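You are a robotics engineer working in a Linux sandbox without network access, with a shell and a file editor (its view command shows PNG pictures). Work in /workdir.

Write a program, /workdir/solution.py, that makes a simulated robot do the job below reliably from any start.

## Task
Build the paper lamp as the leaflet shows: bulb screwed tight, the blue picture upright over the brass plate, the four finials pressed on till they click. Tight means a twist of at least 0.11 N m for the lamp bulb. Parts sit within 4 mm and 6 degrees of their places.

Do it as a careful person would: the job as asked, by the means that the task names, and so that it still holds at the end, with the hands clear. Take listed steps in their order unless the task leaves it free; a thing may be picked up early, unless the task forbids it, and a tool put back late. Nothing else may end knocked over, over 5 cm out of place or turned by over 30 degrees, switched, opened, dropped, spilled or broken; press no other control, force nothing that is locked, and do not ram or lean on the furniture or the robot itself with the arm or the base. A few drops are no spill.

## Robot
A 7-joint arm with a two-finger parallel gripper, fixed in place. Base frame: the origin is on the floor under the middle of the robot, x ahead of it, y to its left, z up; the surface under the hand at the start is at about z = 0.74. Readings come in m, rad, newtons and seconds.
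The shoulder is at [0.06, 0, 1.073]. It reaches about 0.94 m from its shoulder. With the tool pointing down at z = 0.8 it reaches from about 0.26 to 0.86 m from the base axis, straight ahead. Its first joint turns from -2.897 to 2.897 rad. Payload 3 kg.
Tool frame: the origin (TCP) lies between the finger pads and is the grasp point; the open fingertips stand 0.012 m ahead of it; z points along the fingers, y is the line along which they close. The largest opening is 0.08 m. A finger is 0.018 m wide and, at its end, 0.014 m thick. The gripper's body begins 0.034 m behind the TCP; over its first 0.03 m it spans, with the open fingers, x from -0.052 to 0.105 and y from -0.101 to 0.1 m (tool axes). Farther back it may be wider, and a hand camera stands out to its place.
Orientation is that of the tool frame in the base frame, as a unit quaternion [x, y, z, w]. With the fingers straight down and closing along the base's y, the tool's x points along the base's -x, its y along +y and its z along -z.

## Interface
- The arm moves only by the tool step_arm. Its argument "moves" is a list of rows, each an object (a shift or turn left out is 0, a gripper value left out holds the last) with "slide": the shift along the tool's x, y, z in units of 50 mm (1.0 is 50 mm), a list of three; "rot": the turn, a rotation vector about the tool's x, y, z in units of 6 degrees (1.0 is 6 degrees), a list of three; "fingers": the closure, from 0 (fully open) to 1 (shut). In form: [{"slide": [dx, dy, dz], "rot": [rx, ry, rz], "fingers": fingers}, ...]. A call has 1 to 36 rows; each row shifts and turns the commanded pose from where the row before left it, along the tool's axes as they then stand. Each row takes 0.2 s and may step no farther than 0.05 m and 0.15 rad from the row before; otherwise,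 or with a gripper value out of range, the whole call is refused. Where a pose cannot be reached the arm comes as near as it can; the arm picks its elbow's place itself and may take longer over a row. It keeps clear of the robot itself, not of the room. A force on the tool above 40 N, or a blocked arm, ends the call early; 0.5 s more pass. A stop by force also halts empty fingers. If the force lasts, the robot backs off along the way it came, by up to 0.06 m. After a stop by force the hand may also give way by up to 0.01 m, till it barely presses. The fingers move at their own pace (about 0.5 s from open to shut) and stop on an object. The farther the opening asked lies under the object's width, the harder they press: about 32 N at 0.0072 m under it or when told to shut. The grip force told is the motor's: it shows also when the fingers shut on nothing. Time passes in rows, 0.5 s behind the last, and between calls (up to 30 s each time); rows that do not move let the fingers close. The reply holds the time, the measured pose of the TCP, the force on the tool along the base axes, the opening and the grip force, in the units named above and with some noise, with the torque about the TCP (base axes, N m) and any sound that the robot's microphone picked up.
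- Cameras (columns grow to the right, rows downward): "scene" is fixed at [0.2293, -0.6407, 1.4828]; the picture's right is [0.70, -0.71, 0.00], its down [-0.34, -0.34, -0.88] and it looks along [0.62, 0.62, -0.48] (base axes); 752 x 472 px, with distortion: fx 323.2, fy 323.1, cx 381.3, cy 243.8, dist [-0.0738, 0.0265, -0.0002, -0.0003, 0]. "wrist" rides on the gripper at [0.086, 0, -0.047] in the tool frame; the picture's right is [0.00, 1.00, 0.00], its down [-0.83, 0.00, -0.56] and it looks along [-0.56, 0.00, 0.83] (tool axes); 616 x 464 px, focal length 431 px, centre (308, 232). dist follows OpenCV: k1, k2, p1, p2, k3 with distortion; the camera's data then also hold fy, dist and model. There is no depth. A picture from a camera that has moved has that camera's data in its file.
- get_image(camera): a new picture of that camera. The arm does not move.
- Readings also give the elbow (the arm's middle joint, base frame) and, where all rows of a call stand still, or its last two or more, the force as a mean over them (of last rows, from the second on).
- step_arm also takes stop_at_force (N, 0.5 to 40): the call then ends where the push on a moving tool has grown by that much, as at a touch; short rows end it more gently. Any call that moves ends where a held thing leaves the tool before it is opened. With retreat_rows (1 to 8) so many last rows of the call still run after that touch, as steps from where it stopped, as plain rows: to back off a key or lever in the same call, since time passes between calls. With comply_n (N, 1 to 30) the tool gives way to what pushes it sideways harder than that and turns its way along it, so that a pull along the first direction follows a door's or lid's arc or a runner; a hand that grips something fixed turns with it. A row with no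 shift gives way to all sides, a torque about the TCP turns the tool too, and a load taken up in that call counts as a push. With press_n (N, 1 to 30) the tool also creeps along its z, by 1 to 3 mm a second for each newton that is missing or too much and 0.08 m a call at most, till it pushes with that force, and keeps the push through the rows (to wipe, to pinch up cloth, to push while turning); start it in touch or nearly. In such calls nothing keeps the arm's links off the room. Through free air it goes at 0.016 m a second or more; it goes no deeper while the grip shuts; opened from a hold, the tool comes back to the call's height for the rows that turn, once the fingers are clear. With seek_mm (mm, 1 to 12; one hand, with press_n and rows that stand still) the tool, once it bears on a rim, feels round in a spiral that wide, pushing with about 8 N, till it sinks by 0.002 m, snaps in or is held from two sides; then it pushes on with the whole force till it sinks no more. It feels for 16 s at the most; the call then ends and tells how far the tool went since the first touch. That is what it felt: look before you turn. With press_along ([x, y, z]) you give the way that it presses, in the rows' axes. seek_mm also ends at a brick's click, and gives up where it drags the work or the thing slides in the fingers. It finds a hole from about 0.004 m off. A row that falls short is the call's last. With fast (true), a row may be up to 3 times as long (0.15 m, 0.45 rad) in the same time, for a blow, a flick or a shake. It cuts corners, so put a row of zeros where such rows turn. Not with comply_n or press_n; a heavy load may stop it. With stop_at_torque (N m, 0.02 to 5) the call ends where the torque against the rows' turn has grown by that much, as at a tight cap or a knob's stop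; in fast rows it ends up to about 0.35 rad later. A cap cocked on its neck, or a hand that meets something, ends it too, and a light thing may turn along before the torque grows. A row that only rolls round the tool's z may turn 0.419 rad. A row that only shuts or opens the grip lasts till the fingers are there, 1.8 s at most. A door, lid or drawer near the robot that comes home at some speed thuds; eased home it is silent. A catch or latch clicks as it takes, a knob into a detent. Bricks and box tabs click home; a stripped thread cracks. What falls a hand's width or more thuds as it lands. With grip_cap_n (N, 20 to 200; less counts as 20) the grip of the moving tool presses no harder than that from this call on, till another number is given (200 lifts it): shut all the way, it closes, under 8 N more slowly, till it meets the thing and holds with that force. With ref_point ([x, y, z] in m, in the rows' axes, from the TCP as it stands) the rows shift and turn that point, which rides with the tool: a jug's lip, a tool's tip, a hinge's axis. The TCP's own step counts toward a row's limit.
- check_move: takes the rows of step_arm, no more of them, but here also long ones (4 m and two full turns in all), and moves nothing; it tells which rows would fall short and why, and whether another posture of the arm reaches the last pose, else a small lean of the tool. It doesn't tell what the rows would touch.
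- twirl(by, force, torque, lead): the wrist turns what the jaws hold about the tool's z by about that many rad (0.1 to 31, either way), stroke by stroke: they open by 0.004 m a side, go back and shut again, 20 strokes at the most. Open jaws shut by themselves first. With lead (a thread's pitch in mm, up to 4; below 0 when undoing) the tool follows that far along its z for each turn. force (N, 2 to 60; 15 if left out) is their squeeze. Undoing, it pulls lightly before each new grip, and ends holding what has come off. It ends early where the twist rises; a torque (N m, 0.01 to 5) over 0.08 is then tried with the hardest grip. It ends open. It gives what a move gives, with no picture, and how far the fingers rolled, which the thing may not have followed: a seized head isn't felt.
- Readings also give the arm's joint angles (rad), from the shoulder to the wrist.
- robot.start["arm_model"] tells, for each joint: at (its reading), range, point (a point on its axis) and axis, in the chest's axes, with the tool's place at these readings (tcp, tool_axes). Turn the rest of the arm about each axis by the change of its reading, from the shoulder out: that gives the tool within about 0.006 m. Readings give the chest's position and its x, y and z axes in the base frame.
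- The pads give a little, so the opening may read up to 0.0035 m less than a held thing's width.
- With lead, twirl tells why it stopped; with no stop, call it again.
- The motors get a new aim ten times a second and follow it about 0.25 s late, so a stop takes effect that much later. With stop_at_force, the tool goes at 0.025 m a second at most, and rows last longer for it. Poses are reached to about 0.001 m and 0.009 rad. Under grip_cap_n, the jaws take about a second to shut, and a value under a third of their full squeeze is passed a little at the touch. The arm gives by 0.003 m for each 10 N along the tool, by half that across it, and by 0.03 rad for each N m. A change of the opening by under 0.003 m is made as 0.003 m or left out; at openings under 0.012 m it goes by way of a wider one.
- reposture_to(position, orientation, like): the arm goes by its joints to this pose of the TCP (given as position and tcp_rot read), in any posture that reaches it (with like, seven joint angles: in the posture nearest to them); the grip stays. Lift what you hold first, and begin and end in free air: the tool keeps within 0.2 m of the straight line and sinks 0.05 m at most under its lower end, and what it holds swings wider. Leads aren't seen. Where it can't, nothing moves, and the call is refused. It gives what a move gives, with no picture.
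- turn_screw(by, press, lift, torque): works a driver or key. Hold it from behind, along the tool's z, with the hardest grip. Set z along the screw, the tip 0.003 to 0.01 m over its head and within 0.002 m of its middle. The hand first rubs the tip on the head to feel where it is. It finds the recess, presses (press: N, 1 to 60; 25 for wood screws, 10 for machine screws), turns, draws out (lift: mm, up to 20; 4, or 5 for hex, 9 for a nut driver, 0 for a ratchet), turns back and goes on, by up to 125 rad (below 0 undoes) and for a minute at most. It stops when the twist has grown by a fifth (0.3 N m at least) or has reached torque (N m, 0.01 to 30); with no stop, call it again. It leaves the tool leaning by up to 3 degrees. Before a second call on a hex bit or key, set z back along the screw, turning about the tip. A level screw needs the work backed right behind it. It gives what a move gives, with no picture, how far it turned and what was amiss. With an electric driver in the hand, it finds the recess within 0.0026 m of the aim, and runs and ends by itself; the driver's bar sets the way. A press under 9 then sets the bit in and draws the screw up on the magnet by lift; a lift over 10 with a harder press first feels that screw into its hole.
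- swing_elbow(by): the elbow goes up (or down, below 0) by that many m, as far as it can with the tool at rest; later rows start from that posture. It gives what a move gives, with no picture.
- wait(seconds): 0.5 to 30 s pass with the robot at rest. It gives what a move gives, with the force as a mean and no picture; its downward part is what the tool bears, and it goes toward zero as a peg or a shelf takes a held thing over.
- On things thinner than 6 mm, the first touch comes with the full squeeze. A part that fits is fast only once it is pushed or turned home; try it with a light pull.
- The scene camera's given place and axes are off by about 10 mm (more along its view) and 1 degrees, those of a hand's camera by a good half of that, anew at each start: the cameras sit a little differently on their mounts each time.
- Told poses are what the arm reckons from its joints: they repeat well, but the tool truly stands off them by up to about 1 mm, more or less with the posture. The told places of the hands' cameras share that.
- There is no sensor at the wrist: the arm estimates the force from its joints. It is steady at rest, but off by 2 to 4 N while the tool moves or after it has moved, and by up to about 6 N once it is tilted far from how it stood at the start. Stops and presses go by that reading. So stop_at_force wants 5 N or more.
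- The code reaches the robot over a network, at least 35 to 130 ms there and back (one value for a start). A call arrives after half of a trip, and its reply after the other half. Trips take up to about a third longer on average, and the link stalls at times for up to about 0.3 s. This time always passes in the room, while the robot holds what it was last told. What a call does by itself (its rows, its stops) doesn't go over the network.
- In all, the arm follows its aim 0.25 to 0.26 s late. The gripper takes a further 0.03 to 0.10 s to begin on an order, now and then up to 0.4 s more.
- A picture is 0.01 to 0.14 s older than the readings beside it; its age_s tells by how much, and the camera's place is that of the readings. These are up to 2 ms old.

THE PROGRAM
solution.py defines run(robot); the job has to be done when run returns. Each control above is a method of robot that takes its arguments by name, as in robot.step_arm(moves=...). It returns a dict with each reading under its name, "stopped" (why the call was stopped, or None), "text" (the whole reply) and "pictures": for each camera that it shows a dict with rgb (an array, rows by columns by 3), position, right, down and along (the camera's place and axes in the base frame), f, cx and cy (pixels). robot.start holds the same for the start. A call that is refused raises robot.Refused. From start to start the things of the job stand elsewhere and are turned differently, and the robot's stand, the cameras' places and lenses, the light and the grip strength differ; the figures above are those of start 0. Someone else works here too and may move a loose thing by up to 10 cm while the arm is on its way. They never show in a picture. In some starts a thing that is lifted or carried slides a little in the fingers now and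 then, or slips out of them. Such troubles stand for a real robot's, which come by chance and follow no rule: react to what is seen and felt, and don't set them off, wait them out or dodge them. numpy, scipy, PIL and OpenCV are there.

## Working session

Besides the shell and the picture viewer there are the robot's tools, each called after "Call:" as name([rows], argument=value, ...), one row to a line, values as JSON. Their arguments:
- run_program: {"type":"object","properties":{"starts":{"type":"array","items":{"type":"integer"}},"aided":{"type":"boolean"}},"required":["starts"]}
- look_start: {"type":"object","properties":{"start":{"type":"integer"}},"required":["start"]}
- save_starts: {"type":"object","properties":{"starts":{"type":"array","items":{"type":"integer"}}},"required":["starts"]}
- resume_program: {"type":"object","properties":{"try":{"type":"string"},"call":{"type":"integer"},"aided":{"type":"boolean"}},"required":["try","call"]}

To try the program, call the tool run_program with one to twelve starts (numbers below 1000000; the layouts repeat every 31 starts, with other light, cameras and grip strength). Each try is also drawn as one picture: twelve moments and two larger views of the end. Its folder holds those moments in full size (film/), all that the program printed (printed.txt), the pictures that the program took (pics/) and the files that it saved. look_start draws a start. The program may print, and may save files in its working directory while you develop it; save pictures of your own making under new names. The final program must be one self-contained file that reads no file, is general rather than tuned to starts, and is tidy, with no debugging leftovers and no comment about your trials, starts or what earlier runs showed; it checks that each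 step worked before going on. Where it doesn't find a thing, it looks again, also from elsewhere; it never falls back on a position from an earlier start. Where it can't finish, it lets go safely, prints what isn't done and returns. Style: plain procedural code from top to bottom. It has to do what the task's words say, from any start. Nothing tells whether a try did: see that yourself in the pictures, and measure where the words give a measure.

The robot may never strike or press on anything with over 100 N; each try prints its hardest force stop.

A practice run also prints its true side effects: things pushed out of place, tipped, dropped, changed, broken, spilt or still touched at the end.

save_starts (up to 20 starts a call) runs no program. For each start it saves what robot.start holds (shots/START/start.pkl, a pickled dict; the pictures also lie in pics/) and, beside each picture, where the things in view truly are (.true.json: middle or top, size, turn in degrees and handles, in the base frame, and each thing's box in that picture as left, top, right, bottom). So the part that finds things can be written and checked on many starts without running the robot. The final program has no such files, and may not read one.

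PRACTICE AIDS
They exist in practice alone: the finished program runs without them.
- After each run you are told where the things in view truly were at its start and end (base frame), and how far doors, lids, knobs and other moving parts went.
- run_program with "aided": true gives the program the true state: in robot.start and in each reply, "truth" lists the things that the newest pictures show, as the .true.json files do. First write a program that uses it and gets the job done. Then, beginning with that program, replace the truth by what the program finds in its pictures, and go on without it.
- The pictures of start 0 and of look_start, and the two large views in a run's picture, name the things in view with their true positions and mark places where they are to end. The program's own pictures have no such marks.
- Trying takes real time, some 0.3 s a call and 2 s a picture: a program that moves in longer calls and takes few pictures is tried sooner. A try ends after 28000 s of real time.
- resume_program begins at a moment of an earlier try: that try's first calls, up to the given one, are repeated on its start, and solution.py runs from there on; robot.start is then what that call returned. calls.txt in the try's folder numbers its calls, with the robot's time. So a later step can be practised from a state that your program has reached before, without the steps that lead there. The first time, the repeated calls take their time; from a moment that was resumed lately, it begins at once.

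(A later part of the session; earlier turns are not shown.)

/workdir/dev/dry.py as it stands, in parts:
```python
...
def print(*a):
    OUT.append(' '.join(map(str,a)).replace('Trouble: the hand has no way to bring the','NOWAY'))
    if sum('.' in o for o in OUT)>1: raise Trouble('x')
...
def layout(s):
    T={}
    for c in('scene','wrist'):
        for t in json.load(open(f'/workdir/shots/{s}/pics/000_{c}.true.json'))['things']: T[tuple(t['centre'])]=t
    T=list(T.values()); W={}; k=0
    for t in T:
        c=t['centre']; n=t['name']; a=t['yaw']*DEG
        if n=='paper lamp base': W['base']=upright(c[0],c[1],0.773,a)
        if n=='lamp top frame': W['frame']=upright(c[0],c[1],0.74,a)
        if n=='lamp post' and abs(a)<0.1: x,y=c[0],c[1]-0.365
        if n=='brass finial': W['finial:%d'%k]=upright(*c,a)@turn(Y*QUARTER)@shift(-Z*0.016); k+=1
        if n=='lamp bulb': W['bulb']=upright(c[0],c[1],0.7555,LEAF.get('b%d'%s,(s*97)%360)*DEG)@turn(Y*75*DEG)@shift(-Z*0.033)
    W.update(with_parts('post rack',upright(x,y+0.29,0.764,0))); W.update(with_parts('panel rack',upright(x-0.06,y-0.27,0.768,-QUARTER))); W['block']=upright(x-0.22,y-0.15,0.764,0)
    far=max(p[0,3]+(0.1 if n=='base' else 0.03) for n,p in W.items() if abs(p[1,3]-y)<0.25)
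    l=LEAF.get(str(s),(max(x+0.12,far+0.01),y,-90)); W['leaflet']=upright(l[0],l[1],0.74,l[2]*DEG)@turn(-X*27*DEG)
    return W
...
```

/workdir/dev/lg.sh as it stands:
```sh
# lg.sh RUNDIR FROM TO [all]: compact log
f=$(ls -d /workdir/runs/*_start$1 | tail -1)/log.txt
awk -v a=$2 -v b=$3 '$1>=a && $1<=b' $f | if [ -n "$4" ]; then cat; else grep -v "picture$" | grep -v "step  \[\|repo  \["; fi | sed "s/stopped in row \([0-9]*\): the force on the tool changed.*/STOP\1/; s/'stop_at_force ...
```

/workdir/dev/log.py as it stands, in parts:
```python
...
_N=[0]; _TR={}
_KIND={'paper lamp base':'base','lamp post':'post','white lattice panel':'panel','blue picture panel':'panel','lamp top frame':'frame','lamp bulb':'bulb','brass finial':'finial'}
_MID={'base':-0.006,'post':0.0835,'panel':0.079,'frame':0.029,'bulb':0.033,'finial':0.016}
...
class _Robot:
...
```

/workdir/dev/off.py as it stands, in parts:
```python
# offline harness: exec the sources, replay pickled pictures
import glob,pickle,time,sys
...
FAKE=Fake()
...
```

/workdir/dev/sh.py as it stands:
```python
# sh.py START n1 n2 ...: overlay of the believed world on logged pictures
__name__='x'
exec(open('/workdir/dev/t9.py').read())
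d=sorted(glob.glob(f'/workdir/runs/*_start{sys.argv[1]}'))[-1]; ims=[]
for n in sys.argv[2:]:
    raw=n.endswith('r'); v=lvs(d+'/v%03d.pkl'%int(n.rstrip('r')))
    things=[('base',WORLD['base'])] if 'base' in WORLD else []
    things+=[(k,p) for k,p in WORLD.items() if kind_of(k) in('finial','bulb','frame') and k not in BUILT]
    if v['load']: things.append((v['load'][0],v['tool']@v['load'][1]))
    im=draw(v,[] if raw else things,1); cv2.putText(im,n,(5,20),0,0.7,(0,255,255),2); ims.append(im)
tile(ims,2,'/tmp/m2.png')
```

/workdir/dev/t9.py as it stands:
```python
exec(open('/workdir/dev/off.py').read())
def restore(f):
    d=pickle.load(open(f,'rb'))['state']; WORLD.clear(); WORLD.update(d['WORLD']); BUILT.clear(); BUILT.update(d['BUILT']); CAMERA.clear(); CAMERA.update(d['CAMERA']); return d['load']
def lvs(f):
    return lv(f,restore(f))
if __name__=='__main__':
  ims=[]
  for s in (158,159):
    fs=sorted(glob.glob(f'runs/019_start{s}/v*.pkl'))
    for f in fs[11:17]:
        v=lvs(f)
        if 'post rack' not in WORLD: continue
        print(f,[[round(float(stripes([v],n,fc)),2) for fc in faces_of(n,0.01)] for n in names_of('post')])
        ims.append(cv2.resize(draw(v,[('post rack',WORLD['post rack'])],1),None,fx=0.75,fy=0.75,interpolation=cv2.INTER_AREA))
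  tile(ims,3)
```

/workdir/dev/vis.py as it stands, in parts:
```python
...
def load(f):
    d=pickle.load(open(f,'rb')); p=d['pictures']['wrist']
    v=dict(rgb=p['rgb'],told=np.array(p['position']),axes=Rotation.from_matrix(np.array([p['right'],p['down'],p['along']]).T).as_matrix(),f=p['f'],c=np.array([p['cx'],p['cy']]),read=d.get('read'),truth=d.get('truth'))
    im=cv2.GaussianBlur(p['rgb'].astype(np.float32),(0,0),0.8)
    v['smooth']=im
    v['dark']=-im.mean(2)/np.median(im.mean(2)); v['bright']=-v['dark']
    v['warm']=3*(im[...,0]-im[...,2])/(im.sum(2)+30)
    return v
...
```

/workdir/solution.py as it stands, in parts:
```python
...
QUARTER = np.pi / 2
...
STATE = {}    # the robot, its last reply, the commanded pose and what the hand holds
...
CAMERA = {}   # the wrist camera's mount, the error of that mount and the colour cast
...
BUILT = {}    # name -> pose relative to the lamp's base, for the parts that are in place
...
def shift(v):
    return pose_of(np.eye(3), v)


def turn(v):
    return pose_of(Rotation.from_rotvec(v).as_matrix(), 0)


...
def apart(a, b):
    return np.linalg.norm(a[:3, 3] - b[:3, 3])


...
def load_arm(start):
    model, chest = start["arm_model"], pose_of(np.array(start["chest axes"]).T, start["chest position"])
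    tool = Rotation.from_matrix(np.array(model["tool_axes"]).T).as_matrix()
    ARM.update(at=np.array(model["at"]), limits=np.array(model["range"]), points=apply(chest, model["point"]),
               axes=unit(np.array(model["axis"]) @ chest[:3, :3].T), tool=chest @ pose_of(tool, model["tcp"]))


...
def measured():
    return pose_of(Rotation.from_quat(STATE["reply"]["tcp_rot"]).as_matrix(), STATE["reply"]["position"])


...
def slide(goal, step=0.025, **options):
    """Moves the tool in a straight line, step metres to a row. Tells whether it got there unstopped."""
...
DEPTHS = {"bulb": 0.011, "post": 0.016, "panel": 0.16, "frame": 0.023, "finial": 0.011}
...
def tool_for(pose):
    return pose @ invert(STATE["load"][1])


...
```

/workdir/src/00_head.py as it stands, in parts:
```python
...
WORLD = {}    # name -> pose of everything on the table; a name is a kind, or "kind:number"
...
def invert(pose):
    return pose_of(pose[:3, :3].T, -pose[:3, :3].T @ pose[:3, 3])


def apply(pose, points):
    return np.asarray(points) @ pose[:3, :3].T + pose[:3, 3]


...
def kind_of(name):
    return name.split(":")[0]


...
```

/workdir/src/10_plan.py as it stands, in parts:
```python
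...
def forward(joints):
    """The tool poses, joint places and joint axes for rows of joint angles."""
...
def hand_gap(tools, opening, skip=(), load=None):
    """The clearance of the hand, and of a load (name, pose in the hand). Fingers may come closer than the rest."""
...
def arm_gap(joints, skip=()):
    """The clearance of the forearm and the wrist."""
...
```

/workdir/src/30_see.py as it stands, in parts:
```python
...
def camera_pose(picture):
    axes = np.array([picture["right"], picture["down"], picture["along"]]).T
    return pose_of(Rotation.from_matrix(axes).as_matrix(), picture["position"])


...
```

View /tmp/m2.png

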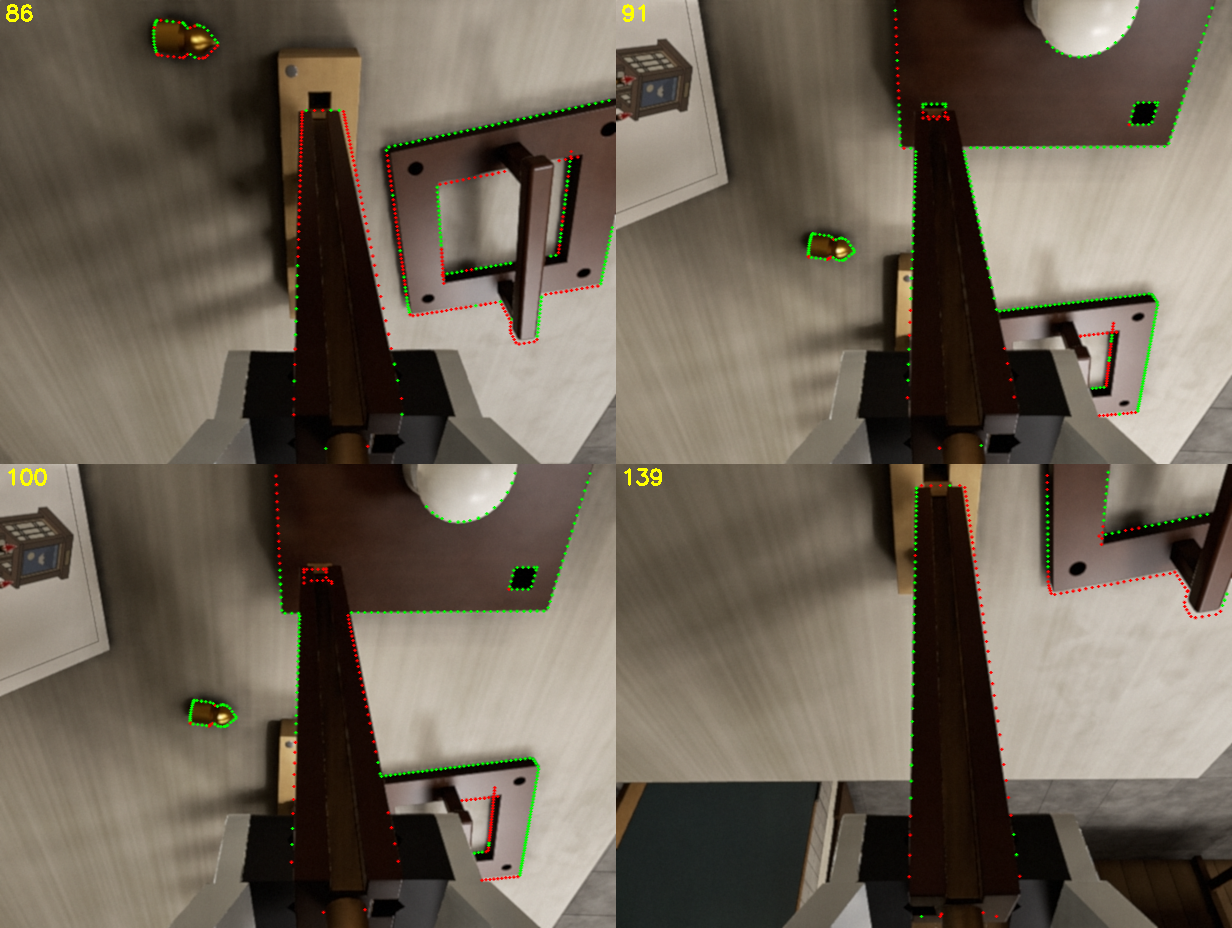

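```bash
cd /workdir; cat > dev/slip.py <<'E'
exec(open('/workdir/dev/off.py').read())
np.set_printoptions(precision=1)
KIND={'paper lamp base':'base','lamp post':'post','white lattice panel':'panel','blue picture panel':'panel','lamp top frame':'frame','lamp bulb':'bulb','brass finial':'finial'}
MID={'base':-0.006,'post':0.0835,'panel':0.079,'frame':0.029,'bulb':0.033,'finial':0.016}
first=True
for d in sorted(glob.glob(sys.argv[1])):
    out=[];last=None
    for f in sorted(glob.glob(d+'/v*.pkl')):
        r=pickle.load(open(f,'rb')); ld=r['state']['load']
        if not ld: last=None; continue
        T=r['truth']; T=T['things'] if isinstance(T,dict) else T; k=kind_of(ld[0]); T=[t for t in T if KIND.get(t['name'])==k]
        if first: print(T[0]); first=False
        if not T: continue
        tool=camera_pose(r['pictures']['wrist'])@invert(MOUNT)
        if last is None: last=ld[1]; out.append('| '+ld[0][:2]); ref=None
        m=apply(tool@last,Z*MID[k]); t=min(T,key=lambda t:np.linalg.norm(m-t['centre']))
        e=(apply(invert(tool),t['centre'])-apply(last,Z*MID[k]))*1000
        out.append('%.0f,%.0f,%.0f'%tuple(e) if np.abs(e).max()>1.8 else '.')
    print(d[-3:],' '.join(out).replace('-0,','0,'))
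E
python3 dev/slip.py 'runs/020*'; for s in 172 173; do grep -B7 "slipped" runs/020_start$s/log.txt | cut -c1-150 | sed 's/  */ /g' | grep -v picture; done
```

```text
{'name': 'lamp bulb', 'centre': [0.437, -0.01, 0.795], 'size': [0.038, 0.038, 0.066], 'yaw': 89.0, 'tilt': 75, 'foot_top_z': [0.765, 0.826]}
167 | bu . . | po . . 2,0,-1 . . . 1,-2,-1 0,-2,-1 -2,-1,-4 -1,0,-3 2,-1,-3 2,-1,-4 -32,-2,-18 -35,-1,-22 2,-1,5 3,-1,5 | pa 2,-1,-0 3,0,0 | pa 2,0,-1 2,0,0 | pa . . 2,-2,-0
168 | bu . . | po 1,-2,-1 . 1,-2,-1 . 1,-1,-2 1,-2,-2 . . 0,-2,-3 -1,-1,-2 0,-1,-3 1,-1,-3 0,-2,-3 0,-2,-3 0,-1,-3 0,-1,-3 | fr . -1,-2,-1 | fi . 0,-2,-0 -3,-1,-4 -2,-1,-4 | fi 1,-2,-1 . | fi . -11,-1,-1 -5,-1,-1 -5,-1,5 | fi -2,-1,-0 2,-1,1 .
169 | bu 2,-1,-2 . | po 3,-1,-4 3,-1,-3 22,-1,-6 22,-2,-5 22,-1,-6 22,-1,-5 38,-1,-12 37,-1,-12 1,0,-4 1,-2,-3 5,-3,-4 4,-1,-1 5,-3,-4 5,-1,0 8,-1,-0 9,-1,-0 | pa -1,-2,-23 -1,-1,-23 0,-1,-24 0,-1,-23
170 | bu 1,-2,1 2,-2,1 | po 0,-2,-0 0,-2,-0 2,-2,-1 . -1,-2,0 0,-2,0 19,-2,-2 19,-2,-3 20,-2,-6 20,-1,-7
171 | bu 1,-2,0 1,-2,-0 | po 0,-2,-1 1,-3,-1 0,-2,-2 0,-2,-2 1,-2,-0 . 17,-2,-4 17,-2,-4 0,0,-4 0,-2,-4 2,-2,-3 0,0,-4 2,-2,-4 1,-2,-3 14,-2,-5 15,-1,-4 | fr . . | fi . .
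172 
173 | bu . . | po . . . 2,-1,-1 | po . .
174 | bu 1,-1,-5 1,-2,-4 | po 4,-1,-5 4,-1,-6 4,-2,-5 4,-2,-6 4,-2,-6 4,-1,-6 22,-1,-8 21,0,-8 4,0,-6 4,-1,-7 4,-2,-6 3,-1,-6 3,-1,-6 3,-1,-6 5,-1,-7 5,-2,-6 | fr 4,-2,-6 3,-2,-6 | fi 0,0,-4 1,-2,-4 1,-1,-7 2,-1,-8 | fi 3,-1,-5 3,-2,-5 | fi 4,-2,-5 4,-1,-5 | fi 4,-1,-5 3,-2,-6 | fi 4,-2,-5 4,-2,-5 3,-1,-5
175 | bu . . | po 1,-1,-2 . 1,-2,-1 . 20,-2,-3 19,-2,-3 18,-2,-3 18,-2,-3 -1,0,-2 -1,-1,-3 1,-2,-3 0,-2,-3 2,-3,-3 2,-1,-2 2,0,-3 2,0,-3
176 
177 | bu . . | po . . -36,-2,-1 -37,-1,-1 . . -53,-2,-9 -54,-1,-9 -21,-1,-0 -20,-1,-0 -18,-1,0 -18,0,-0 -5,-1,-2 -5,-1,-1 -21,-1,-1 -20,0,7 | fr . . | fi -1,0,-2 . | fi . . | fi . . | fi -2,0,-1 -2,-1,0
178 | bu . . | po . . -39,0,-1 -38,0,-2 . . -55,0,-10 -55,1,-9 -55,1,-10 -21,-2,-0 -19,0,-1 -21,-2,-0 -20,-1,0 -8,-3,-1 -8,-2,-0 -20,0,-0 -19,-1,1 | fr . . | fi . -1,-1,-2 | fi . 0,-1,-2 | fi . 0,-1,-2 | fi . 0,0,-3 0,-2,-1
 129.7 follow base True (0.97, 1814) est-true [0.45 0.95 0.01] dyaw -0.3 tilt est 0.0 true 0
 129.7 #70 step [770.6 195.8 824.1] F [-1. 0. 2.] g 51.9 
 130.9 #71 step {'stop_at_force': 10} [771.4 196.1 788.7] F [-2. 0. -0.] g 51.9 
 133.1 #72 step [771.2 195.8 788.4] F [-1. -1. -0.] g 31.9 
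 134.1 #73 step [770.2 196.1 828.6] F [ -0. 0. -13.] g 31.9 
 136.4 PUT DOWN [710.45 166.02 773.02]
 136.4 #74 repo [717.2 168.7 838. ] F [-0. 1. -1.] g 0.0 ['stopped: the held thing left the tool; the commanded pose is now the measur']
 138.1 PRINT Trouble: the base slipped out of the fingers.
 155.1 #87 step [632.7 146.4 828.6] F [-1. 0. 1.] g 55.5 
 157.3 follow bulb True (0.97, 362) est-true [0.48 1.11 0.42] dyaw -133.8 tilt est 75.0 true 75
 157.3 #90 step [633. 147.7 794.1] F [-1. -0. 0.] g 55.5 
 158.4 #91 step {'stop_at_force': 10} [633.2 147.2 758.6] F [-1. 0. -0.] g 55.5 
 160.6 #92 step [633.1 147.2 758.5] F [-2. 0. 0.] g 36.2 
 162.0 #93 step [632.5 146.8 798.3] F [-0. -0. -0.] g 0.0 ['stopped in row 5: the held thing left the tool; the commanded pose is now t']
 163.6 PRINT Trouble: the bulb slipped out of the fingers.
--
 363.2 TAKE post:1 at [700.34 465.18 763.15] lean 15 w 0.036000000000000004
 363.2 #181 step [574.8 210.9 988.1] F [-1. -0. -0.] g 35.7 
 365.2 #182 repo [701. 447. 986.] F [-0. 0. 0.] g 35.7 
 367.5 #183 step [700.8 456.6 952. ] F [1. 1. 0.] g 35.7 
 368.5 #184 step {'stop_at_force': 10} [701. 465.4 918. ] F [ 0. 0. -0.] g 35.7 
 370.6 #185 step [700.9 465.4 917.8] F [0. 0. 0.] g 19.8 
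 371.6 #186 step [700.5 465.6 958.1] F [ 0. 1. -1.] g 7.0 
 373.4 PRINT Trouble: the post slipped out of the fingers.
```

```bash
cd /workdir; python3 - <<'E'
s=open('dev/slip.py').read()
s=s.replace("@invert(MOUNT)","@invert(r['state']['CAMERA']['mount'])").replace("if last is None: last=ld[1];","if last is None or nm!=ld[0]: nm=ld[0]; last=ld[1];").replace("if first: print(T[0]); first=False","").replace(">1.8",">2")
open('dev/slip.py','w').write(s)
E
python3 dev/slip.py 'runs/020*'; bash dev/lg.sh 167 414 540
```

```text
167 | bu . . | po 1,2,-1 . | po . . | po . . | po . . | pa -3,1,0 . | pa . . -32,0,-14 -35,1,-18 | pa 1,1,9 2,1,9 | pa . . | pa . . | pa . . .
168 | bu . . | po . . | po . . | po . . | po . . | pa . . | pa . . | pa . . | pa . . | fr . . | fi . . -3,0,-3 -2,0,-4 | fi . . | fi . -11,0,-1 -5,0,-1 -5,0,5 | fi . . .
169 | bu . . | po . . | po . . | po . . | po . . | pa . . | pa 3,-1,0 2,1,4 | pa 2,-1,0 2,1,5 5,1,4 6,1,4 | pa -2,0,-21 -2,1,-21 -1,1,-22 -1,1,-21
170 | bu . . | po . . 2,-2,-0 . | po 0,-2,-0 . | po . . 1,-1,-3 1,-1,-4
171 | bu . . | po . . | po . . | po . . | po . . | pa . . | pa 3,-1,-0 . | pa 2,-1,0 . | pa 2,-1,-1 3,0,-0 | fr . . | fi . .
172 
173 | bu . . | po . . | po . . | po . .
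174 | bu -2,1,-0 . | po . . | po . . | po 0,-1,-2 1,0,-2 | po . . | pa . . | pa . . | pa . . | pa . . | fr . . | fi -3,1,0 . -2,0,-3 -1,1,-3 | fi . . | fi . . | fi . . | fi . . .
175 | bu . . | po . . | po . 2,1,-2 | po . . | po . . | pa -1,3,1 . | pa 2,0,1 . | pa 2,0,-0 2,1,1 2,2,-0 3,2,-1
176 
177 | bu . . | po . . | po . . | po . . | po . . | pa -2,0,-0 . | pa . . | pa . . | pa . 0,0,8 | fr . . | fi -2,0,-2 . | fi -2,0,-1 . | fi . . | fi -3,0,-1 -3,-1,0
178 | bu -3,1,-1 -2,2,-1 | po . . | po -2,1,-1 . | po 0,0,-2 . | po -2,1,-3 . -2,2,-3 | pa . . | pa . . | pa . . | pa . . | fr . . | fi . -2,0,-3 | fi . -1,0,-3 | fi . -1,0,-3 | fi . -1,1,-3 .
 414.8 load panel:3 [(0.75, 520), (0.92, 621)] change [-0.47 0.22 -0.95] [-0.09 -0.53 -0. ] e-t [1.15 0.03 1.56] dyaw -0.2 tilt 0.5 true 0
 414.8 follow base True (0.96, 1037) e-t [0.9 0.48 0.58] dyaw 0.0 tilt 0.0 true 0
 416.1 #206 step {saf: 6} [ 627.1 85.6 1080.5] F [-0. 3. -1.] g 4.6 ['STOP10
 418.6 #207 step {'press_n': 8, 'seek_mm': 5} [ 624.9 93.3 1064.9] F [-1. 4. 4.] g 4.6 ['the tool went since the first touch: [-0.0017, 0.0077, -0.0126]', 'stopped in row
 423.8 #208 step {saf: 7} [ 625.5 94.8 1012.8] F [-1. 6. 3.] g 4.6 ['STOP16
 427.7 #209 step {saf: 7} [ 624.6 95.2 1002.1] F [-1. 6. 3.] g 4.6 ['STOP6
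 429.5 #210 step {saf: 7} [626.3 92.4 918.7] F [1. 1. 1.] g 4.6 ['STOP22
 434.9 lower rest -5.8
 437.6 TAKE panel:2 at [ 615.36 -219.09 745.95] lean 0 w 0.030000000000000002
 441.7 #216 step {saf: 10} [ 615.5 -219.4 897.7] F [ 1. 2. -0.] g 29.7 
 447.8 load panel:2 [(0.76, 251), (0.82, 292)] change [ 0. -0.06 0.01] [ 0.01 -0. 0.01] e-t [1.21 1.17 0.5 ] dyaw -0.1 tilt 0.2 true 0
 456.1 load panel:2 [(0.81, 500), (0.78, 482)] change [-0.03 0.01 -0.06] [-0.07 -0. -0. ] e-t [ 1.55 -0.26 0.16] dyaw -0.1 tilt 0.1 true 0
 456.1 follow base True (0.53, 632) e-t [-0.62 0.55 0.46] dyaw 0.2 tilt 0.0 true 0
 457.3 #227 step {saf: 6} [ 547.7 120.4 1080.6] F [ 1. 1. -0.] g 4.6 ['STOP10
 460.0 #228 step {'press_n': 8, 'seek_mm': 5} [ 545.2 119.6 1072.1] F [-2. 0. 2.] g 4.6 ['the tool went since the first touch: [-0.0021, -0.0006, -0.0074]', 'stopped in r
 463.4 #229 step {saf: 7} [ 545.7 119.4 1069. ] F [-1. 0. 3.] g 4.6 ['STOP4
 464.8 #230 step {saf: 7} [ 545.9 119.4 1064.4] F [-1. 0. 6.] g 4.6 ['STOP4
 466.3 #231 step {saf: 7} [ 544.1 119.4 1019.6] F [-4. -1. 4.] g 4.6 ['STOP14
 469.6 lower rest 94.3
 476.6 load panel:2 [(0.35, 228), (0.36, 235)] change [-0. 0. -0.] [0. 0. 0.] e-t [-30.1 -11.35 -14.43] dyaw 0.1 tilt 0.1 true 32
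 476.6 follow base True (0.6, 719) e-t [0.45 0.62 0.56] dyaw -0.2 tilt 0.0 true 0
 477.8 #239 step {saf: 6} [ 548.8 121.4 1081.6] F [-0. 0. 0.] g 4.6 ['STOP9
 480.3 #240 step {'press_n': 8, 'seek_mm': 5} [ 546. 119.9 1063.4] F [-1. 0. 2.] g 4.6 ['the tool went since the first touch: [-0.0028, -0.0017, -0.0169]', 'stopped in ro
 485.1 #241 step {saf: 7} [ 545.6 120.2 1061.7] F [-1. 1. 3.] g 4.6 ['STOP4
 486.4 #242 step {saf: 7} [ 545.9 119.7 1060.2] F [-2. 0. 4.] g 4.6 ['STOP3
 487.7 #243 step {saf: 7} [ 545.7 119.5 1022.7] F [-4. -0. 4.] g 4.6 ['STOP12
 490.8 lower rest 97.3
 497.8 load panel:2 [(0.33, 213), (0.36, 233)] change [-0. 0. -0.] [0. 0. 0.] e-t [-32.79 -12.63 -17.98] dyaw 0.1 tilt 0.1 true 35
 497.8 follow base True (0.59, 701) e-t [0.38 0.87 0.57] dyaw -0.4 tilt 0.0 true 0
 499.0 #251 step {saf: 6} [ 549.1 121.5 1080.6] F [1. 0. 1.] g 4.6 ['STOP10
 501.6 #252 step {'press_n': 8, 'seek_mm': 5} [ 541.6 118.1 1058.1] F [-2. -1. 2.] g 4.6 ['the tool went since the first touch: [-0.0074, -0.0031, -0.0216]', 'stopped in 
 507.4 #253 step {saf: 7} [ 542.2 118.1 1016.8] F [-3. -0. 3.] g 4.6 ['STOP13
 510.8 #254 step {saf: 7} [ 541.8 117.9 1009.3] F [-4. -1. 3.] g 4.6 ['STOP5
 512.3 #255 step {saf: 7} [541.7 117.8 922.8] F [0. 0. 2.] g 4.6 ['STOP23
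 517.7 lower rest -2.6
 520.3 TAKE panel:1 at [ 565.36 -219.11 745.95] lean 0 w 0.030000000000000002
 526.0 #261 step {saf: 10} [ 565.6 -219.3 897.9] F [ 0. 0. -0.] g 29.7 
 532.1 load panel:1 [(0.35, 123), (0.3, 98)] change [-0. 0. 0.] [0. 0. 0.] e-t [0.68 1.13 9.33] dyaw -0.1 tilt 0.2 true 0
 538.6 load panel:1 [(0.64, 409), (0.65, 414)] change [ 0.05 -0.04 0.01] [-0.02 0. -0. ] e-t [0.56 2.16 8.97] dyaw -0.4 tilt 0.4 true 0
 538.6 follow base False (0.33, 416) e-t [0.38 0.87 0.57] dyaw -0.4 tilt 0.0 true 0
 538.6 PRINT Trouble: the base is not where it was.
 538.6 PUT DOWN [ 565.36 -219.11 745.95]
```

```bash
cd /workdir; for s in 169 175 168; do echo == $s; bash dev/lg.sh $s 340 515 | awk '/TAKE panel/{p=1} p' | grep -v "saf: 10" | sed 's/the tool went since the first touch/went/; s/stopped in r.*//; s/press_n/pn/' | awk '/PRINT|TAKE fr/{exit} {print}' | cut -c1-125 | awk '{ if ($2=="load") {n++; l=$0; next} if (l!="") {print l; l=""} print}'; done
```

```text
== 169
 351.9 TAKE panel:3 at [710.79 -69.24 746.73] lean 0 w 0.030000000000000002
 374.5 load panel:3 [(0.89, 679), (0.9, 687)] change [-0.07 0.23 -0.04] [-0.11 -0.01 0.04] e-t [-0.39 -0.87 1.17] dyaw -0.1 t
 374.5 follow base True (0.81, 863) e-t [ 0.06 -1.12 0.75] dyaw -0.1 tilt 0.0 true 0
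 375.6 #179 step {saf: 6} [ 716.7 243.7 1061.7] F [0. 1. 0.] g 4.3 
 379.6 #180 step {saf: 7} [717.2 243.5 927.1] F [-0. 1. 2.] g 4.3 ['STOP36
 387.4 lower rest 1.1
 390.0 TAKE panel:2 at [660.79 -68.78 746.73] lean 0 w 0.030000000000000002
 410.2 load panel:2 [(0.56, 339), (0.63, 415)] change [ 0.01 -0.1 0.01] [-0.01 0. -0.01] e-t [ 3.27 -1.01 3.11] dyaw 0.1 tilt
 410.2 follow base True (0.94, 1082) e-t [-1.05 0.12 0.51] dyaw -0.3 tilt 0.0 true 0
 411.4 #197 step {saf: 6} [ 663.3 312.4 1062.3] F [0. 0. 1.] g 4.2 
 415.4 #198 step {saf: 7} [665.7 312.4 930.7] F [2. 0. 1.] g 4.2 ['STOP36
 423.1 #199 step {saf: 7} [665.9 312.7 930.7] F [0. 1. 1.] g 4.2 ['STOP4
 424.4 lower rest 4.3
 427.0 TAKE panel:1 at [610.8 -68.33 746.73] lean 0 w 0.030000000000000002
 445.7 load panel:1 [(0.58, 444), (0.75, 548)] change [2.28 0.14 1.26] [-0.01 0.64 0. ] e-t [0.62 0.1 3.45] dyaw -0.2 tilt 0.
 445.7 follow base True (0.8, 996) e-t [0.58 0.56 0.79] dyaw -0.4 tilt 0.0 true 0
 446.9 #216 step {saf: 6} [ 646.1 195.1 1090.5] F [0. 0. 1.] g 4.2 ['STOP6
 448.8 #217 step {'pn': 8, 'seek_mm': 5} [ 649.7 197.2 1085.3] F [-1. 1. 1.] g 4.2 ['went: [0.0028, 0.0019, -0.0052]', '
 463.5 lower rest 158.1
 469.1 load panel:1 [(0.74, 558), (0.78, 597)] change [ 0.11 -0.03 0.02] [-0. 0.01 0.01] e-t [-1.7 0.6 2.87] dyaw 0.4 tilt 0.
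 469.1 follow base True (0.76, 810) e-t [1.22 0.44 1.01] dyaw -0.3 tilt 0.0 true 0
 470.2 #225 step {saf: 6} [ 646.5 194.9 1063.2] F [-0. 0. 0.] g 4.2 
 474.2 #226 step {saf: 7} [645.9 194.8 939.3] F [ 2. 1. -1.] g 4.2 ['STOP33
 481.4 #227 step {saf: 7} [645.8 195.4 937.8] F [1. 0. 0.] g 4.2 ['STOP4
 482.8 #228 step {saf: 7} [645.7 195.3 937.5] F [1. 1. 0.] g 4.2 ['STOP4
 484.2 lower rest 10.1
 492.5 load panel:1 [(0.74, 560), (0.8, 623)] change [ 0.1 -0.03 0.03] [0. 0. 0.] e-t [-2.35 0.92 2.8 ] dyaw -0.1 tilt 0.2 tr
 492.5 follow base True (0.78, 814) e-t [1.3 0.12 1.09] dyaw -0.3 tilt 0.0 true 0
 493.6 #236 step {saf: 6} [ 646.3 194.5 1063.2] F [-1. -0. 1.] g 4.2 
 497.6 #237 step {saf: 7} [644.9 194.8 937.7] F [ 0. 1. -2.] g 4.2 ['STOP34
 504.9 #238 step {saf: 7} [645.2 195. 937.4] F [0. 0. 1.] g 4.2 ['STOP4
 506.4 lower rest 9.9
== 175
 390.6 TAKE panel:3 at [ 760.11 -169.36 746.41] lean 0 w 0.030000000000000002
 412.3 load panel:3 [(0.78, 520), (0.77, 503)] change [0.04 0.35 0.06] [-0.14 -0. 0.01] e-t [ 0.11 -0.08 0.58] dyaw -0.0 tilt
 412.3 follow base True (0.84, 930) e-t [-0.51 -0.32 0.14] dyaw -0.2 tilt 0.0 true 0
 413.6 #199 step {saf: 6} [ 764.2 174.2 1061. ] F [-0. -1. 0.] g 4.3 
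 417.6 #200 step {saf: 7} [765.4 174.3 926.8] F [ 0. -1. 0.] g 4.3 ['STOP36
 425.6 lower rest 1.5
 428.2 TAKE panel:2 at [ 710.11 -169.21 746.41] lean 0 w 0.030000000000000002
 447.6 load panel:2 [(0.8, 564), (0.97, 688)] change [0.74 0.13 1.05] [-0.06 0.12 -0.02] e-t [ 0.74 0.36 -1.06] dyaw 0.1 tilt
 447.6 follow base True (0.84, 1036) e-t [-0.55 0.36 0.02] dyaw 0.2 tilt 0.0 true 0
 448.9 #217 step {saf: 6} [ 698.4 228.1 1061.7] F [-0. -0. -0.] g 4.3 
 452.9 #218 step {saf: 7} [699.5 228.6 926.5] F [-1. -1. -0.] g 4.3 ['STOP36
 460.9 lower rest 0.3
 463.6 TAKE panel:1 at [ 660.11 -169.05 746.41] lean 0 w 0.030000000000000002
 483.1 load panel:1 [(0.92, 708), (0.94, 718)] change [0.13 0.2 0.04] [-0.03 0.01 0.02] e-t [-1.18 0.51 1.51] dyaw -0.1 tilt 
 483.1 follow base True (0.87, 1173) e-t [-0.08 0.77 0.16] dyaw 0.1 tilt 0.0 true 0
 484.4 #235 step {saf: 6} [ 709.6 110.5 1087.3] F [0. 0. 0.] g 4.3 ['STOP6
 486.3 #236 step {'pn': 8, 'seek_mm': 5} [ 711.2 115.5 1086.9] F [-1. -1. 8.] g 4.3 ['went: [0.0024, 0.0047, -0.0001]']
 503.6 lower rest 161.8
 509.2 load panel:1 [(0.88, 676), (0.96, 739)] change [0.05 0.15 0.05] [-0.08 0. -0. ] e-t [-1.16 0.93 0.59] dyaw -0.2 tilt 0
 509.2 follow base True (0.89, 1197) e-t [0.34 0.72 0.54] dyaw 0.3 tilt 0.0 true 0
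 510.6 #244 step {saf: 6} [ 709.9 110.7 1086.4] F [-1. 0. 1.] g 4.3 ['STOP7
 512.7 #245 step {'pn': 8, 'seek_mm': 5} [ 712.7 115. 1086.3] F [-1. -0. 9.] g 4.3 ['went: [0.0026, 0.0041, 0.0]']
== 168
 371.6 TAKE panel:3 at [ 764.47 -270.36 746.27] lean 0 w 0.030000000000000002
 393.6 load panel:3 [(0.88, 807), (0.88, 802)] change [ 0.13 -0.04 0.03] [-0.03 0. 0. ] e-t [-1.08 -0.5 0.52] dyaw -0.1 tilt 
 393.6 follow base True (0.93, 1003) e-t [-1.09 0.51 -0.18] dyaw -0.6 tilt 0.0 true 0
 394.9 #179 step {saf: 6} [ 738.2 70.5 1060.9] F [ 1. -1. 0.] g 4.3 
 398.9 #180 step {saf: 7} [738.8 70.4 925.9] F [ 1. -1. 0.] g 4.3 ['STOP36
 407.1 lower rest 1.0
 409.7 TAKE panel:1 at [ 664.47 -270.17 746.27] lean 0 w 0.030000000000000002
 429.8 load panel:1 [(1.0, 920), (0.99, 904)] change [0.27 0.01 0.08] [0.01 0.02 0.02] e-t [-0.92 -0.13 -0.09] dyaw -0.5 tilt
 429.8 follow base True (0.98, 1067) e-t [-0.33 -0.25 -0.34] dyaw -0.4 tilt 0.0 true 0
 431.1 #197 step {saf: 6} [ 717.1 -48.5 1061. ] F [ 1. -1. 0.] g 4.3 
 435.2 #198 step {saf: 7} [716.9 -48.8 926.6] F [ 2. -1. 0.] g 4.3 ['STOP36
 442.9 lower rest 1.5
 445.4 TAKE panel:2 at [ 714.47 -270.27 746.27] lean 0 w 0.030000000000000002
 463.0 load panel:2 [(0.85, 672), (0.91, 642)] change [ 0.17 -0.02 0.07] [-0.04 0.01 0.01] e-t [-0.67 0.27 -0.25] dyaw -0.5 t
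 463.0 follow base True (0.8, 943) e-t [-0.43 -0.47 -0.4 ] dyaw -0.3 tilt 0.0 true 0
 464.4 #215 step {saf: 6} [ 668.7 20.7 1060.2] F [ 1. -2. 1.] g 4.3 
 468.4 #216 step {saf: 7} [669.4 20.7 926.3] F [ 2. -1. 1.] g 4.3 ['STOP36
 476.4 lower rest 1.4
 479.0 TAKE panel:0 at [ 614.47 -270.08 746.27] lean 0 w 0.030000000000000002
 500.9 load panel:0 [(0.81, 590), (0.98, 699)] change [1.5 0.06 0.51] [-0.04 1.09 0.02] e-t [-0.41 -1.7 -0.86] dyaw -0.4 tilt
 500.9 follow base True (0.79, 1055) e-t [-1.03 -0.62 -0.56] dyaw -0.3 tilt 0.0 true 0
 502.3 #233 step {saf: 6} [ 786.5 2.4 1061. ] F [ 0. -1. 0.] g 4.3 
 506.3 #234 step {saf: 7} [786.7 1.4 925.8] F [ 2. -0. 0.] g 4.3 ['STOP36
 514.3 lower rest 0.8
```

```bash
cd /workdir; echo == 168; bash dev/lg.sh 168 515 610 | sed 's/the tool went since the first touch/went/; s/press_n/pn/' | cut -c1-150 | head -24; echo == 171; bash dev/lg.sh 171 545 565 all| cut -c1-130;  bash dev/lg.sh 171 655 671 all| cut -c1-130 | tail -7; grep -h "follow base" runs/020_start17[48]/log.txt | awk '$1>500{printf "%s %s%s ",$1,$5,$6}'; grep picture runs/020_start178/log.txt | awk '$1>570&&$1<600'; grep picture runs/020_start174/log.txt | awk '$1>680&&$1<700';  grep picture runs/020_start168/log.txt | awk '$1>520&&$1<560'
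```

```text
== 168
 517.0 TAKE frame at [595.78 260.57 740.03] lean 0 w 0.04
 524.1 follow frame True (0.86, 1592) e-t [-1.07 -0.19 -0.9 ] dyaw -179.6 tilt 0.0 true 0
 525.4 #243 step {saf: 10} [595.4 259.8 791. ] F [ 1. -1. 1.] g 40.3 
 531.6 load frame [(0.49, 767), (0.49, 750)] change [-0. -0. 0.] [0. 0. 0.] e-t [-1.43 0.29 -1.19] dyaw -179.5 tilt 0.1 true 0
 539.8 load frame [(0.42, 621), (0.46, 674)] change [-0. -0. 0.] [0. 0. 0.] e-t [-1.35 -1.03 -1.24] dyaw 179.8 tilt 0.2 true 0
 539.8 follow base False (0.0, 0) e-t [-1.03 -0.62 -0.56] dyaw -0.3 tilt 0.0 true 0
 541.1 #254 step {saf: 6} [727.2 10.3 984.9] F [ 2. -1. 1.] g 13.7 
 545.2 #255 step {saf: 7} [727.4 10.3 984.9] F [ 1. -0. -0.] g 13.7 ['STOP4
 546.6 lower rest 0.5
 549.0 TAKE finial:1 at [534.37 81.52 748.87] lean 0 w 0.034
 559.0 follow finial:1 True (0.7, 210) e-t [-0.28 -0.62 -0.42] dyaw 53.2 tilt 90.0 true 91
 560.3 #264 step {saf: 10} [527.6 68.9 753.6] F [ 1. -2. 1.] g 33.8 
 566.6 load finial:1 [(0.32, 96), (0.34, 101)] change [0. 0. 0.] [0. 0. 0.] e-t [-1.1 -0.49 -0.75] dyaw 79.2 tilt 90.1 true 91
 576.1 follow base True (0.68, 755) e-t [-0.46 0.08 0.7 ] dyaw -0.4 tilt 0.0 true 0
 577.5 #276 step {saf: 5} [678.3 85.1 961.8] F [ 2. 0. -3.] g 16.9 
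 582.9 TAKE finial:1 at [679.31 80.9 947.7 ] lean 0 w 0.034
 593.3 #285 step {saf: 10} [679.4 80.8 963.9] F [1. 1. 0.] g 33.8 
 599.1 load finial:1 [(0.71, 73), (0.84, 86)] change [0.74 0.06 0.91] [-0. 0.04 0. ] e-t [-0.73 0.37 -0.04] dyaw -178.0 tilt 0.1 true 0
 608.6 load finial:1 [(0.9, 92), (0.8, 89)] change [ 0.15 -0.2 0.2 ] [ 0. 0. -0.] e-t [-0.57 -0.23 -0.44] dyaw -178.2 tilt 0.0 true 0
 608.6 follow base False (0.47, 889) e-t [-0.46 0.08 0.7 ] dyaw -0.4 tilt 0.0 true 0
 608.6 PRINT Trouble: the base is not where it was.
 608.6 PUT DOWN [679.31 80.9 947.7 ]
== 171
 545.1 #271 step {saf: 7} [557.9 125.6 984.7] F [-0. -2. -1.] g 13.9 ['STOP4
 546.4 lower rest -0.5
 546.4 #272 step [558. 125.6 984.7] F [-0. -2. -1.] g 39.9 
 547.4 #273 step [ 557. 125.7 1044.5] F [-0. -1. -1.] g 39.9 
 549.0 TAKE finial:1 at [731.35 -78.36 748.72] lean 0 w 0.034
 549.0 #274 step [ 557. 125.7 1044.7] F [-1. -1. -1.] g 33.8 
 551.0 #275 repo [727.7 -65.9 979.8] F [-1. -0. 0.] g 33.8 
 553.4 #276 step [727.7 -66.1 824.5] F [-0. -2. 0.] g 33.8 
 556.7 #278 picture
 556.7 follow finial:1 True (0.57, 158) e-t [-1.16 0.8 -0.43] dyaw -78.9 tilt 90.0 true 90
 556.7 #279 step [723.4 -65.9 789.1] F [-0. -2. 1.] g 33.8 
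 557.8 #280 step {saf: 10} [730.7 -72. 768.7] F [-0. -1. -0.] g 33.8 ['the forearm leant on something, up to 46 N', 'hardest press
 560.1 #281 step {saf: 10} [731.2 -72. 767.7] F [-0. -2. -0.] g 33.8 ['the forearm leant on something, up to 47 N', 'hardest press
 561.9 #282 step [731.1 -72.4 767.6] F [-1. -2. -2.] g 33.8 ['the forearm leant on something, up to 18 N', 'hardest press of base,
 562.7 #283 step [723.2 -65.2 822.8] F [ 0. -1. -1.] g 33.8 ['the forearm leant on something, up to 6 N', 'hardest press of base, 
 564.0 PRINT Trouble: the fingers did not get hold of the finial.
 564.0 #284 step [723.3 -65.5 823. ] F [ 0. -1. 0.] g 79.8 ['hardest press of base, trunk or arm so far: 46 N', 'stops so far: 2']
 565.0 #285 step [723.4 -65.1 919.1] F [-0. -2. -0.] g 79.8 ['hardest press of base, trunk or arm so far: 46 N', 'stops so far: 2'
 666.0 #340 step {saf: 10} [556.1 -44.6 790.9] F [-2. -2. -0.] g 34.2 ['the forearm leant on something, up to 45 N', 'hardest pres
 667.0 #341 step {saf: 10} [559.9 -44.8 792.2] F [-1. -2. 0.] g 34.2 ['the forearm leant on something, up to 44 N', 'hardest press
 668.2 #342 step [559.7 -44.6 792.2] F [-1. -2. 0.] g 34.2 ['the forearm leant on something, up to 11 N', 'hardest press of base, 
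 669.0 #343 step [549.8 -43.6 822.6] F [-0. -2. -1.] g 34.2 ['the forearm leant on something, up to 9 N', 'hardest press of base, 
 670.0 PRINT Trouble: the fingers did not get hold of the finial.
 670.0 #344 step [549.9 -43.5 822.5] F [-0. -1. -2.] g 80.0 ['hardest press of base, trunk or arm so far: 46 N', 'stops so far: 5'
 671.0 #345 step [549.4 -43.6 920.8] F [-1. -2. 0.] g 80.0 ['hardest press of base, trunk or arm so far: 46 N', 'stops so far: 5']
517.4 (0.77,1099) 551.1 (0.49,180) 599.7 (0.59,3083) 630.3 (0.62,736) 659.1 (0.52,1001) 693.7 (0.35,817) 732.2 (0.58,3153) 756.3 (0.41,968) 796.3 (0.64,2885) 821.5 (0.27,624) 859.8 (0.6,3144) 883.8 (0.29,681) 528.2 (0.83,1202) 563.6 (0.0,0) 596.6 (0.46,871) 637.4 (0.8,3951) 662.2 (0.47,883) 702.6 (0.9,3735) 727.2 (0.48,899) 768.2 (0.79,3923) 792.8 (0.48,889)  580.0   #275 picture
 587.4   #281 picture
 596.6   #287 picture
 684.7   #352 picture
 693.7   #358 picture
 524.1   #241 picture
 531.6   #247 picture
 539.8   #252 picture
 559.0   #262 picture
```

```bash
cd /workdir; cat > dev/t10.py <<'E'
__name__='x'
exec(open('/workdir/dev/t9.py').read())
np.set_printoptions(precision=3)
for n in (278,338):
    v=lvs('runs/020_start171/v%03d.pkl'%n); r=FAKE.d['read']; q=np.array(r['joint angles']); T,P,A=forward(q[None])
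    print(q,r['elbow'],'gap',arm_gap(q[None]),hand_gap(T,0.034)); print(P[0,3:],T[0,:3,3],T[0,:3,2],T[0,:3,0]); 
print(WORLD['base'][:3,3],WORLD['panel rack'][:3,3],WORLD['leaflet'][:3,3])
E
python3 dev/t10.py; grep "#280 \|#340 " runs/020_start171/calls.txt | cut -c1-200; ls runs/020_start171/film; grep -n "^280\|^340" runs/020_start171/calls.txt | cut -c1-300; python3 dev/sh.py 178 287 281 >/dev/null; cp /tmp/m2.png /tmp/a.png;  python3 dev/sh.py 174 358 352 >/dev/null; python3 -c "
import cv2,numpy as np; cv2.imwrite('/tmp/m3.png',np.vstack([cv2.imread('/tmp/a.png'),cv2.imread('/tmp/m2.png')]))"
```

```text
[-0.073  0.695 -0.028  1.719  0.023  0.73   1.178] [0.325, -0.0218, 1.263] gap [0.019] [0.049]
[[ 0.325 -0.021  1.263]
 [ 0.64  -0.056  1.031]
 [ 0.64  -0.056  1.031]
 [ 0.727 -0.066  0.924]] [ 0.727 -0.066  0.824] [-0.002 -0.002 -1.   ] [-0.277  0.961 -0.002]
[-0.066  0.305 -0.017  2.421  0.01   0.415 -1.304] [0.2331, -0.0129, 1.3499] gap [0.031] [0.032]
[[ 0.233 -0.013  1.35 ]
 [ 0.463 -0.033  1.032]
 [ 0.463 -0.033  1.032]
 [ 0.55  -0.041  0.925]] [ 0.55  -0.041  0.825] [ 0.001 -0.001 -1.   ] [-0.351 -0.937  0.001]
[0.557 0.126 0.774] [ 0.639 -0.169  0.768] [0.814 0.109 0.742]
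00_0s.png
01_25s.png
02_51s.png
03_98s.png
04_126s.png
05_159s.png
06_263s.png
07_326s.png
08_408s.png
09_531s.png
10_654s.png
11_800s.png
280:280 560.1 s step_arm
340:340 667.0 s step_arm
```

View /tmp/m3.png

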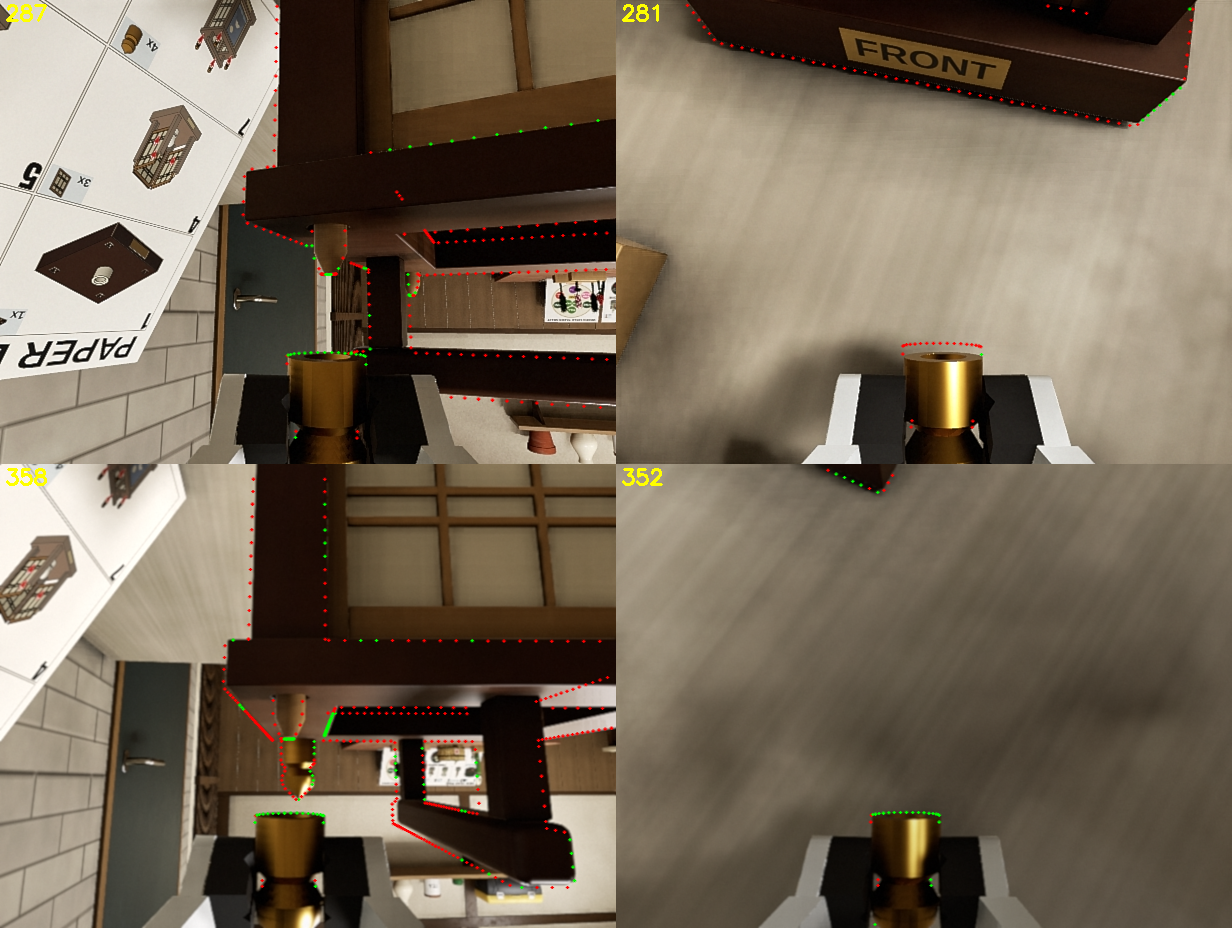

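```bash
cd /workdir; cat > dev/res.py <<'E'

def resume(robot,d,n):
    import glob
    d=sorted(glob.glob('/workdir/runs/0*_start%d'%d))[0] if isinstance(d,int) else '/workdir/runs/'+d
    s=pickle.load(open(d+'/stock.pk','rb')); v=pickle.load(open(d+'/v%03d.pkl'%n,'rb')); st=v['state']
    load_arm(s['start']); WORLD.update(st['WORLD']); BUILT.update(st['BUILT']); CAMERA.update(st['CAMERA'])
    STATE.update(robot=_Robot(robot),reply=v['read'],load=st['load'],ground=s['ground'],picture=s['picture'],width=v['read']['grip_width'])
    STATE.update(st.get('STATE',{})); STATE.setdefault('aim',measured()); _N[0]=n
E
cat > dev/p1.py <<'E'

def run(robot):
    isp=robot.start['position'][2]>1.05 if 'position' in robot.start else None
    isp=PANEL
    resume(robot,*((175,234) if isp else (168,NP)))
    name,held=STATE['load']; depth=DEPTHS[kind_of(name)]
    seats=[turn(Z*k*QUARTER)@shift((0,-0.06,0) if isp else (-0.06,-0.06,0)) for k in range(4)]
    goal=min((WORLD['base']@s for s in seats),key=lambda g:apart(g,shift(-Z*depth)@measured()@held))
    tip=np.zeros(3) if isp else -Z*0.016
    def err(): return (apply(invert(goal)@measured()@held,tip)-tip)*1000
    for v in ((0,1,-1,2,-2) if isp else (0,1,-1,2,-2,3)):
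        row=[]
        for u in (0,-1,-2,-3,1,2,3):
            g=goal@shift((u/1000,v/1000,0))
            slide(tool_for(shift(Z*(depth+0.012))@g),0.01); slide(tool_for(shift(Z*(depth+0.005))@g),0.003); t0=np.array(STATE['reply']['ft_torque']); e0=err()
            slide(tool_for(shift(Z*(depth-0.009))@g),0.001,stop_at_force=5); e=err(); t=(np.array(STATE['reply']['ft_torque'])-t0)@goal[:3,:3]
            row.append('%4.1f,%4.1f %s'%(e0[0],e0[1],'X%2.0f t%4.1f'%(e[2]-depth*1000,t[1]) if STATE['reply']['stopped'] else 'in %3.1f,%3.1f'%(e[0],e[1])))
            slide(tool_for(shift(Z*(depth+0.012))@g),0.005)
        builtins.print(' | '.join(row))
E
grep -B1 "load post" runs/020_start168/log.txt | grep picture | head -4 | tr '\n' ' ';  grep picture runs/020_start175/log.txt | awk '$1>480&&$1<490'; (cat src/*.py dev/log.py dev/res.py; echo "PANEL=True"; cat dev/p1.py) > solution.py
```

```text
 274.0   #104 picture  279.9   #109 picture  298.6   #121 picture  307.5   #126 picture  483.1   #233 picture
```

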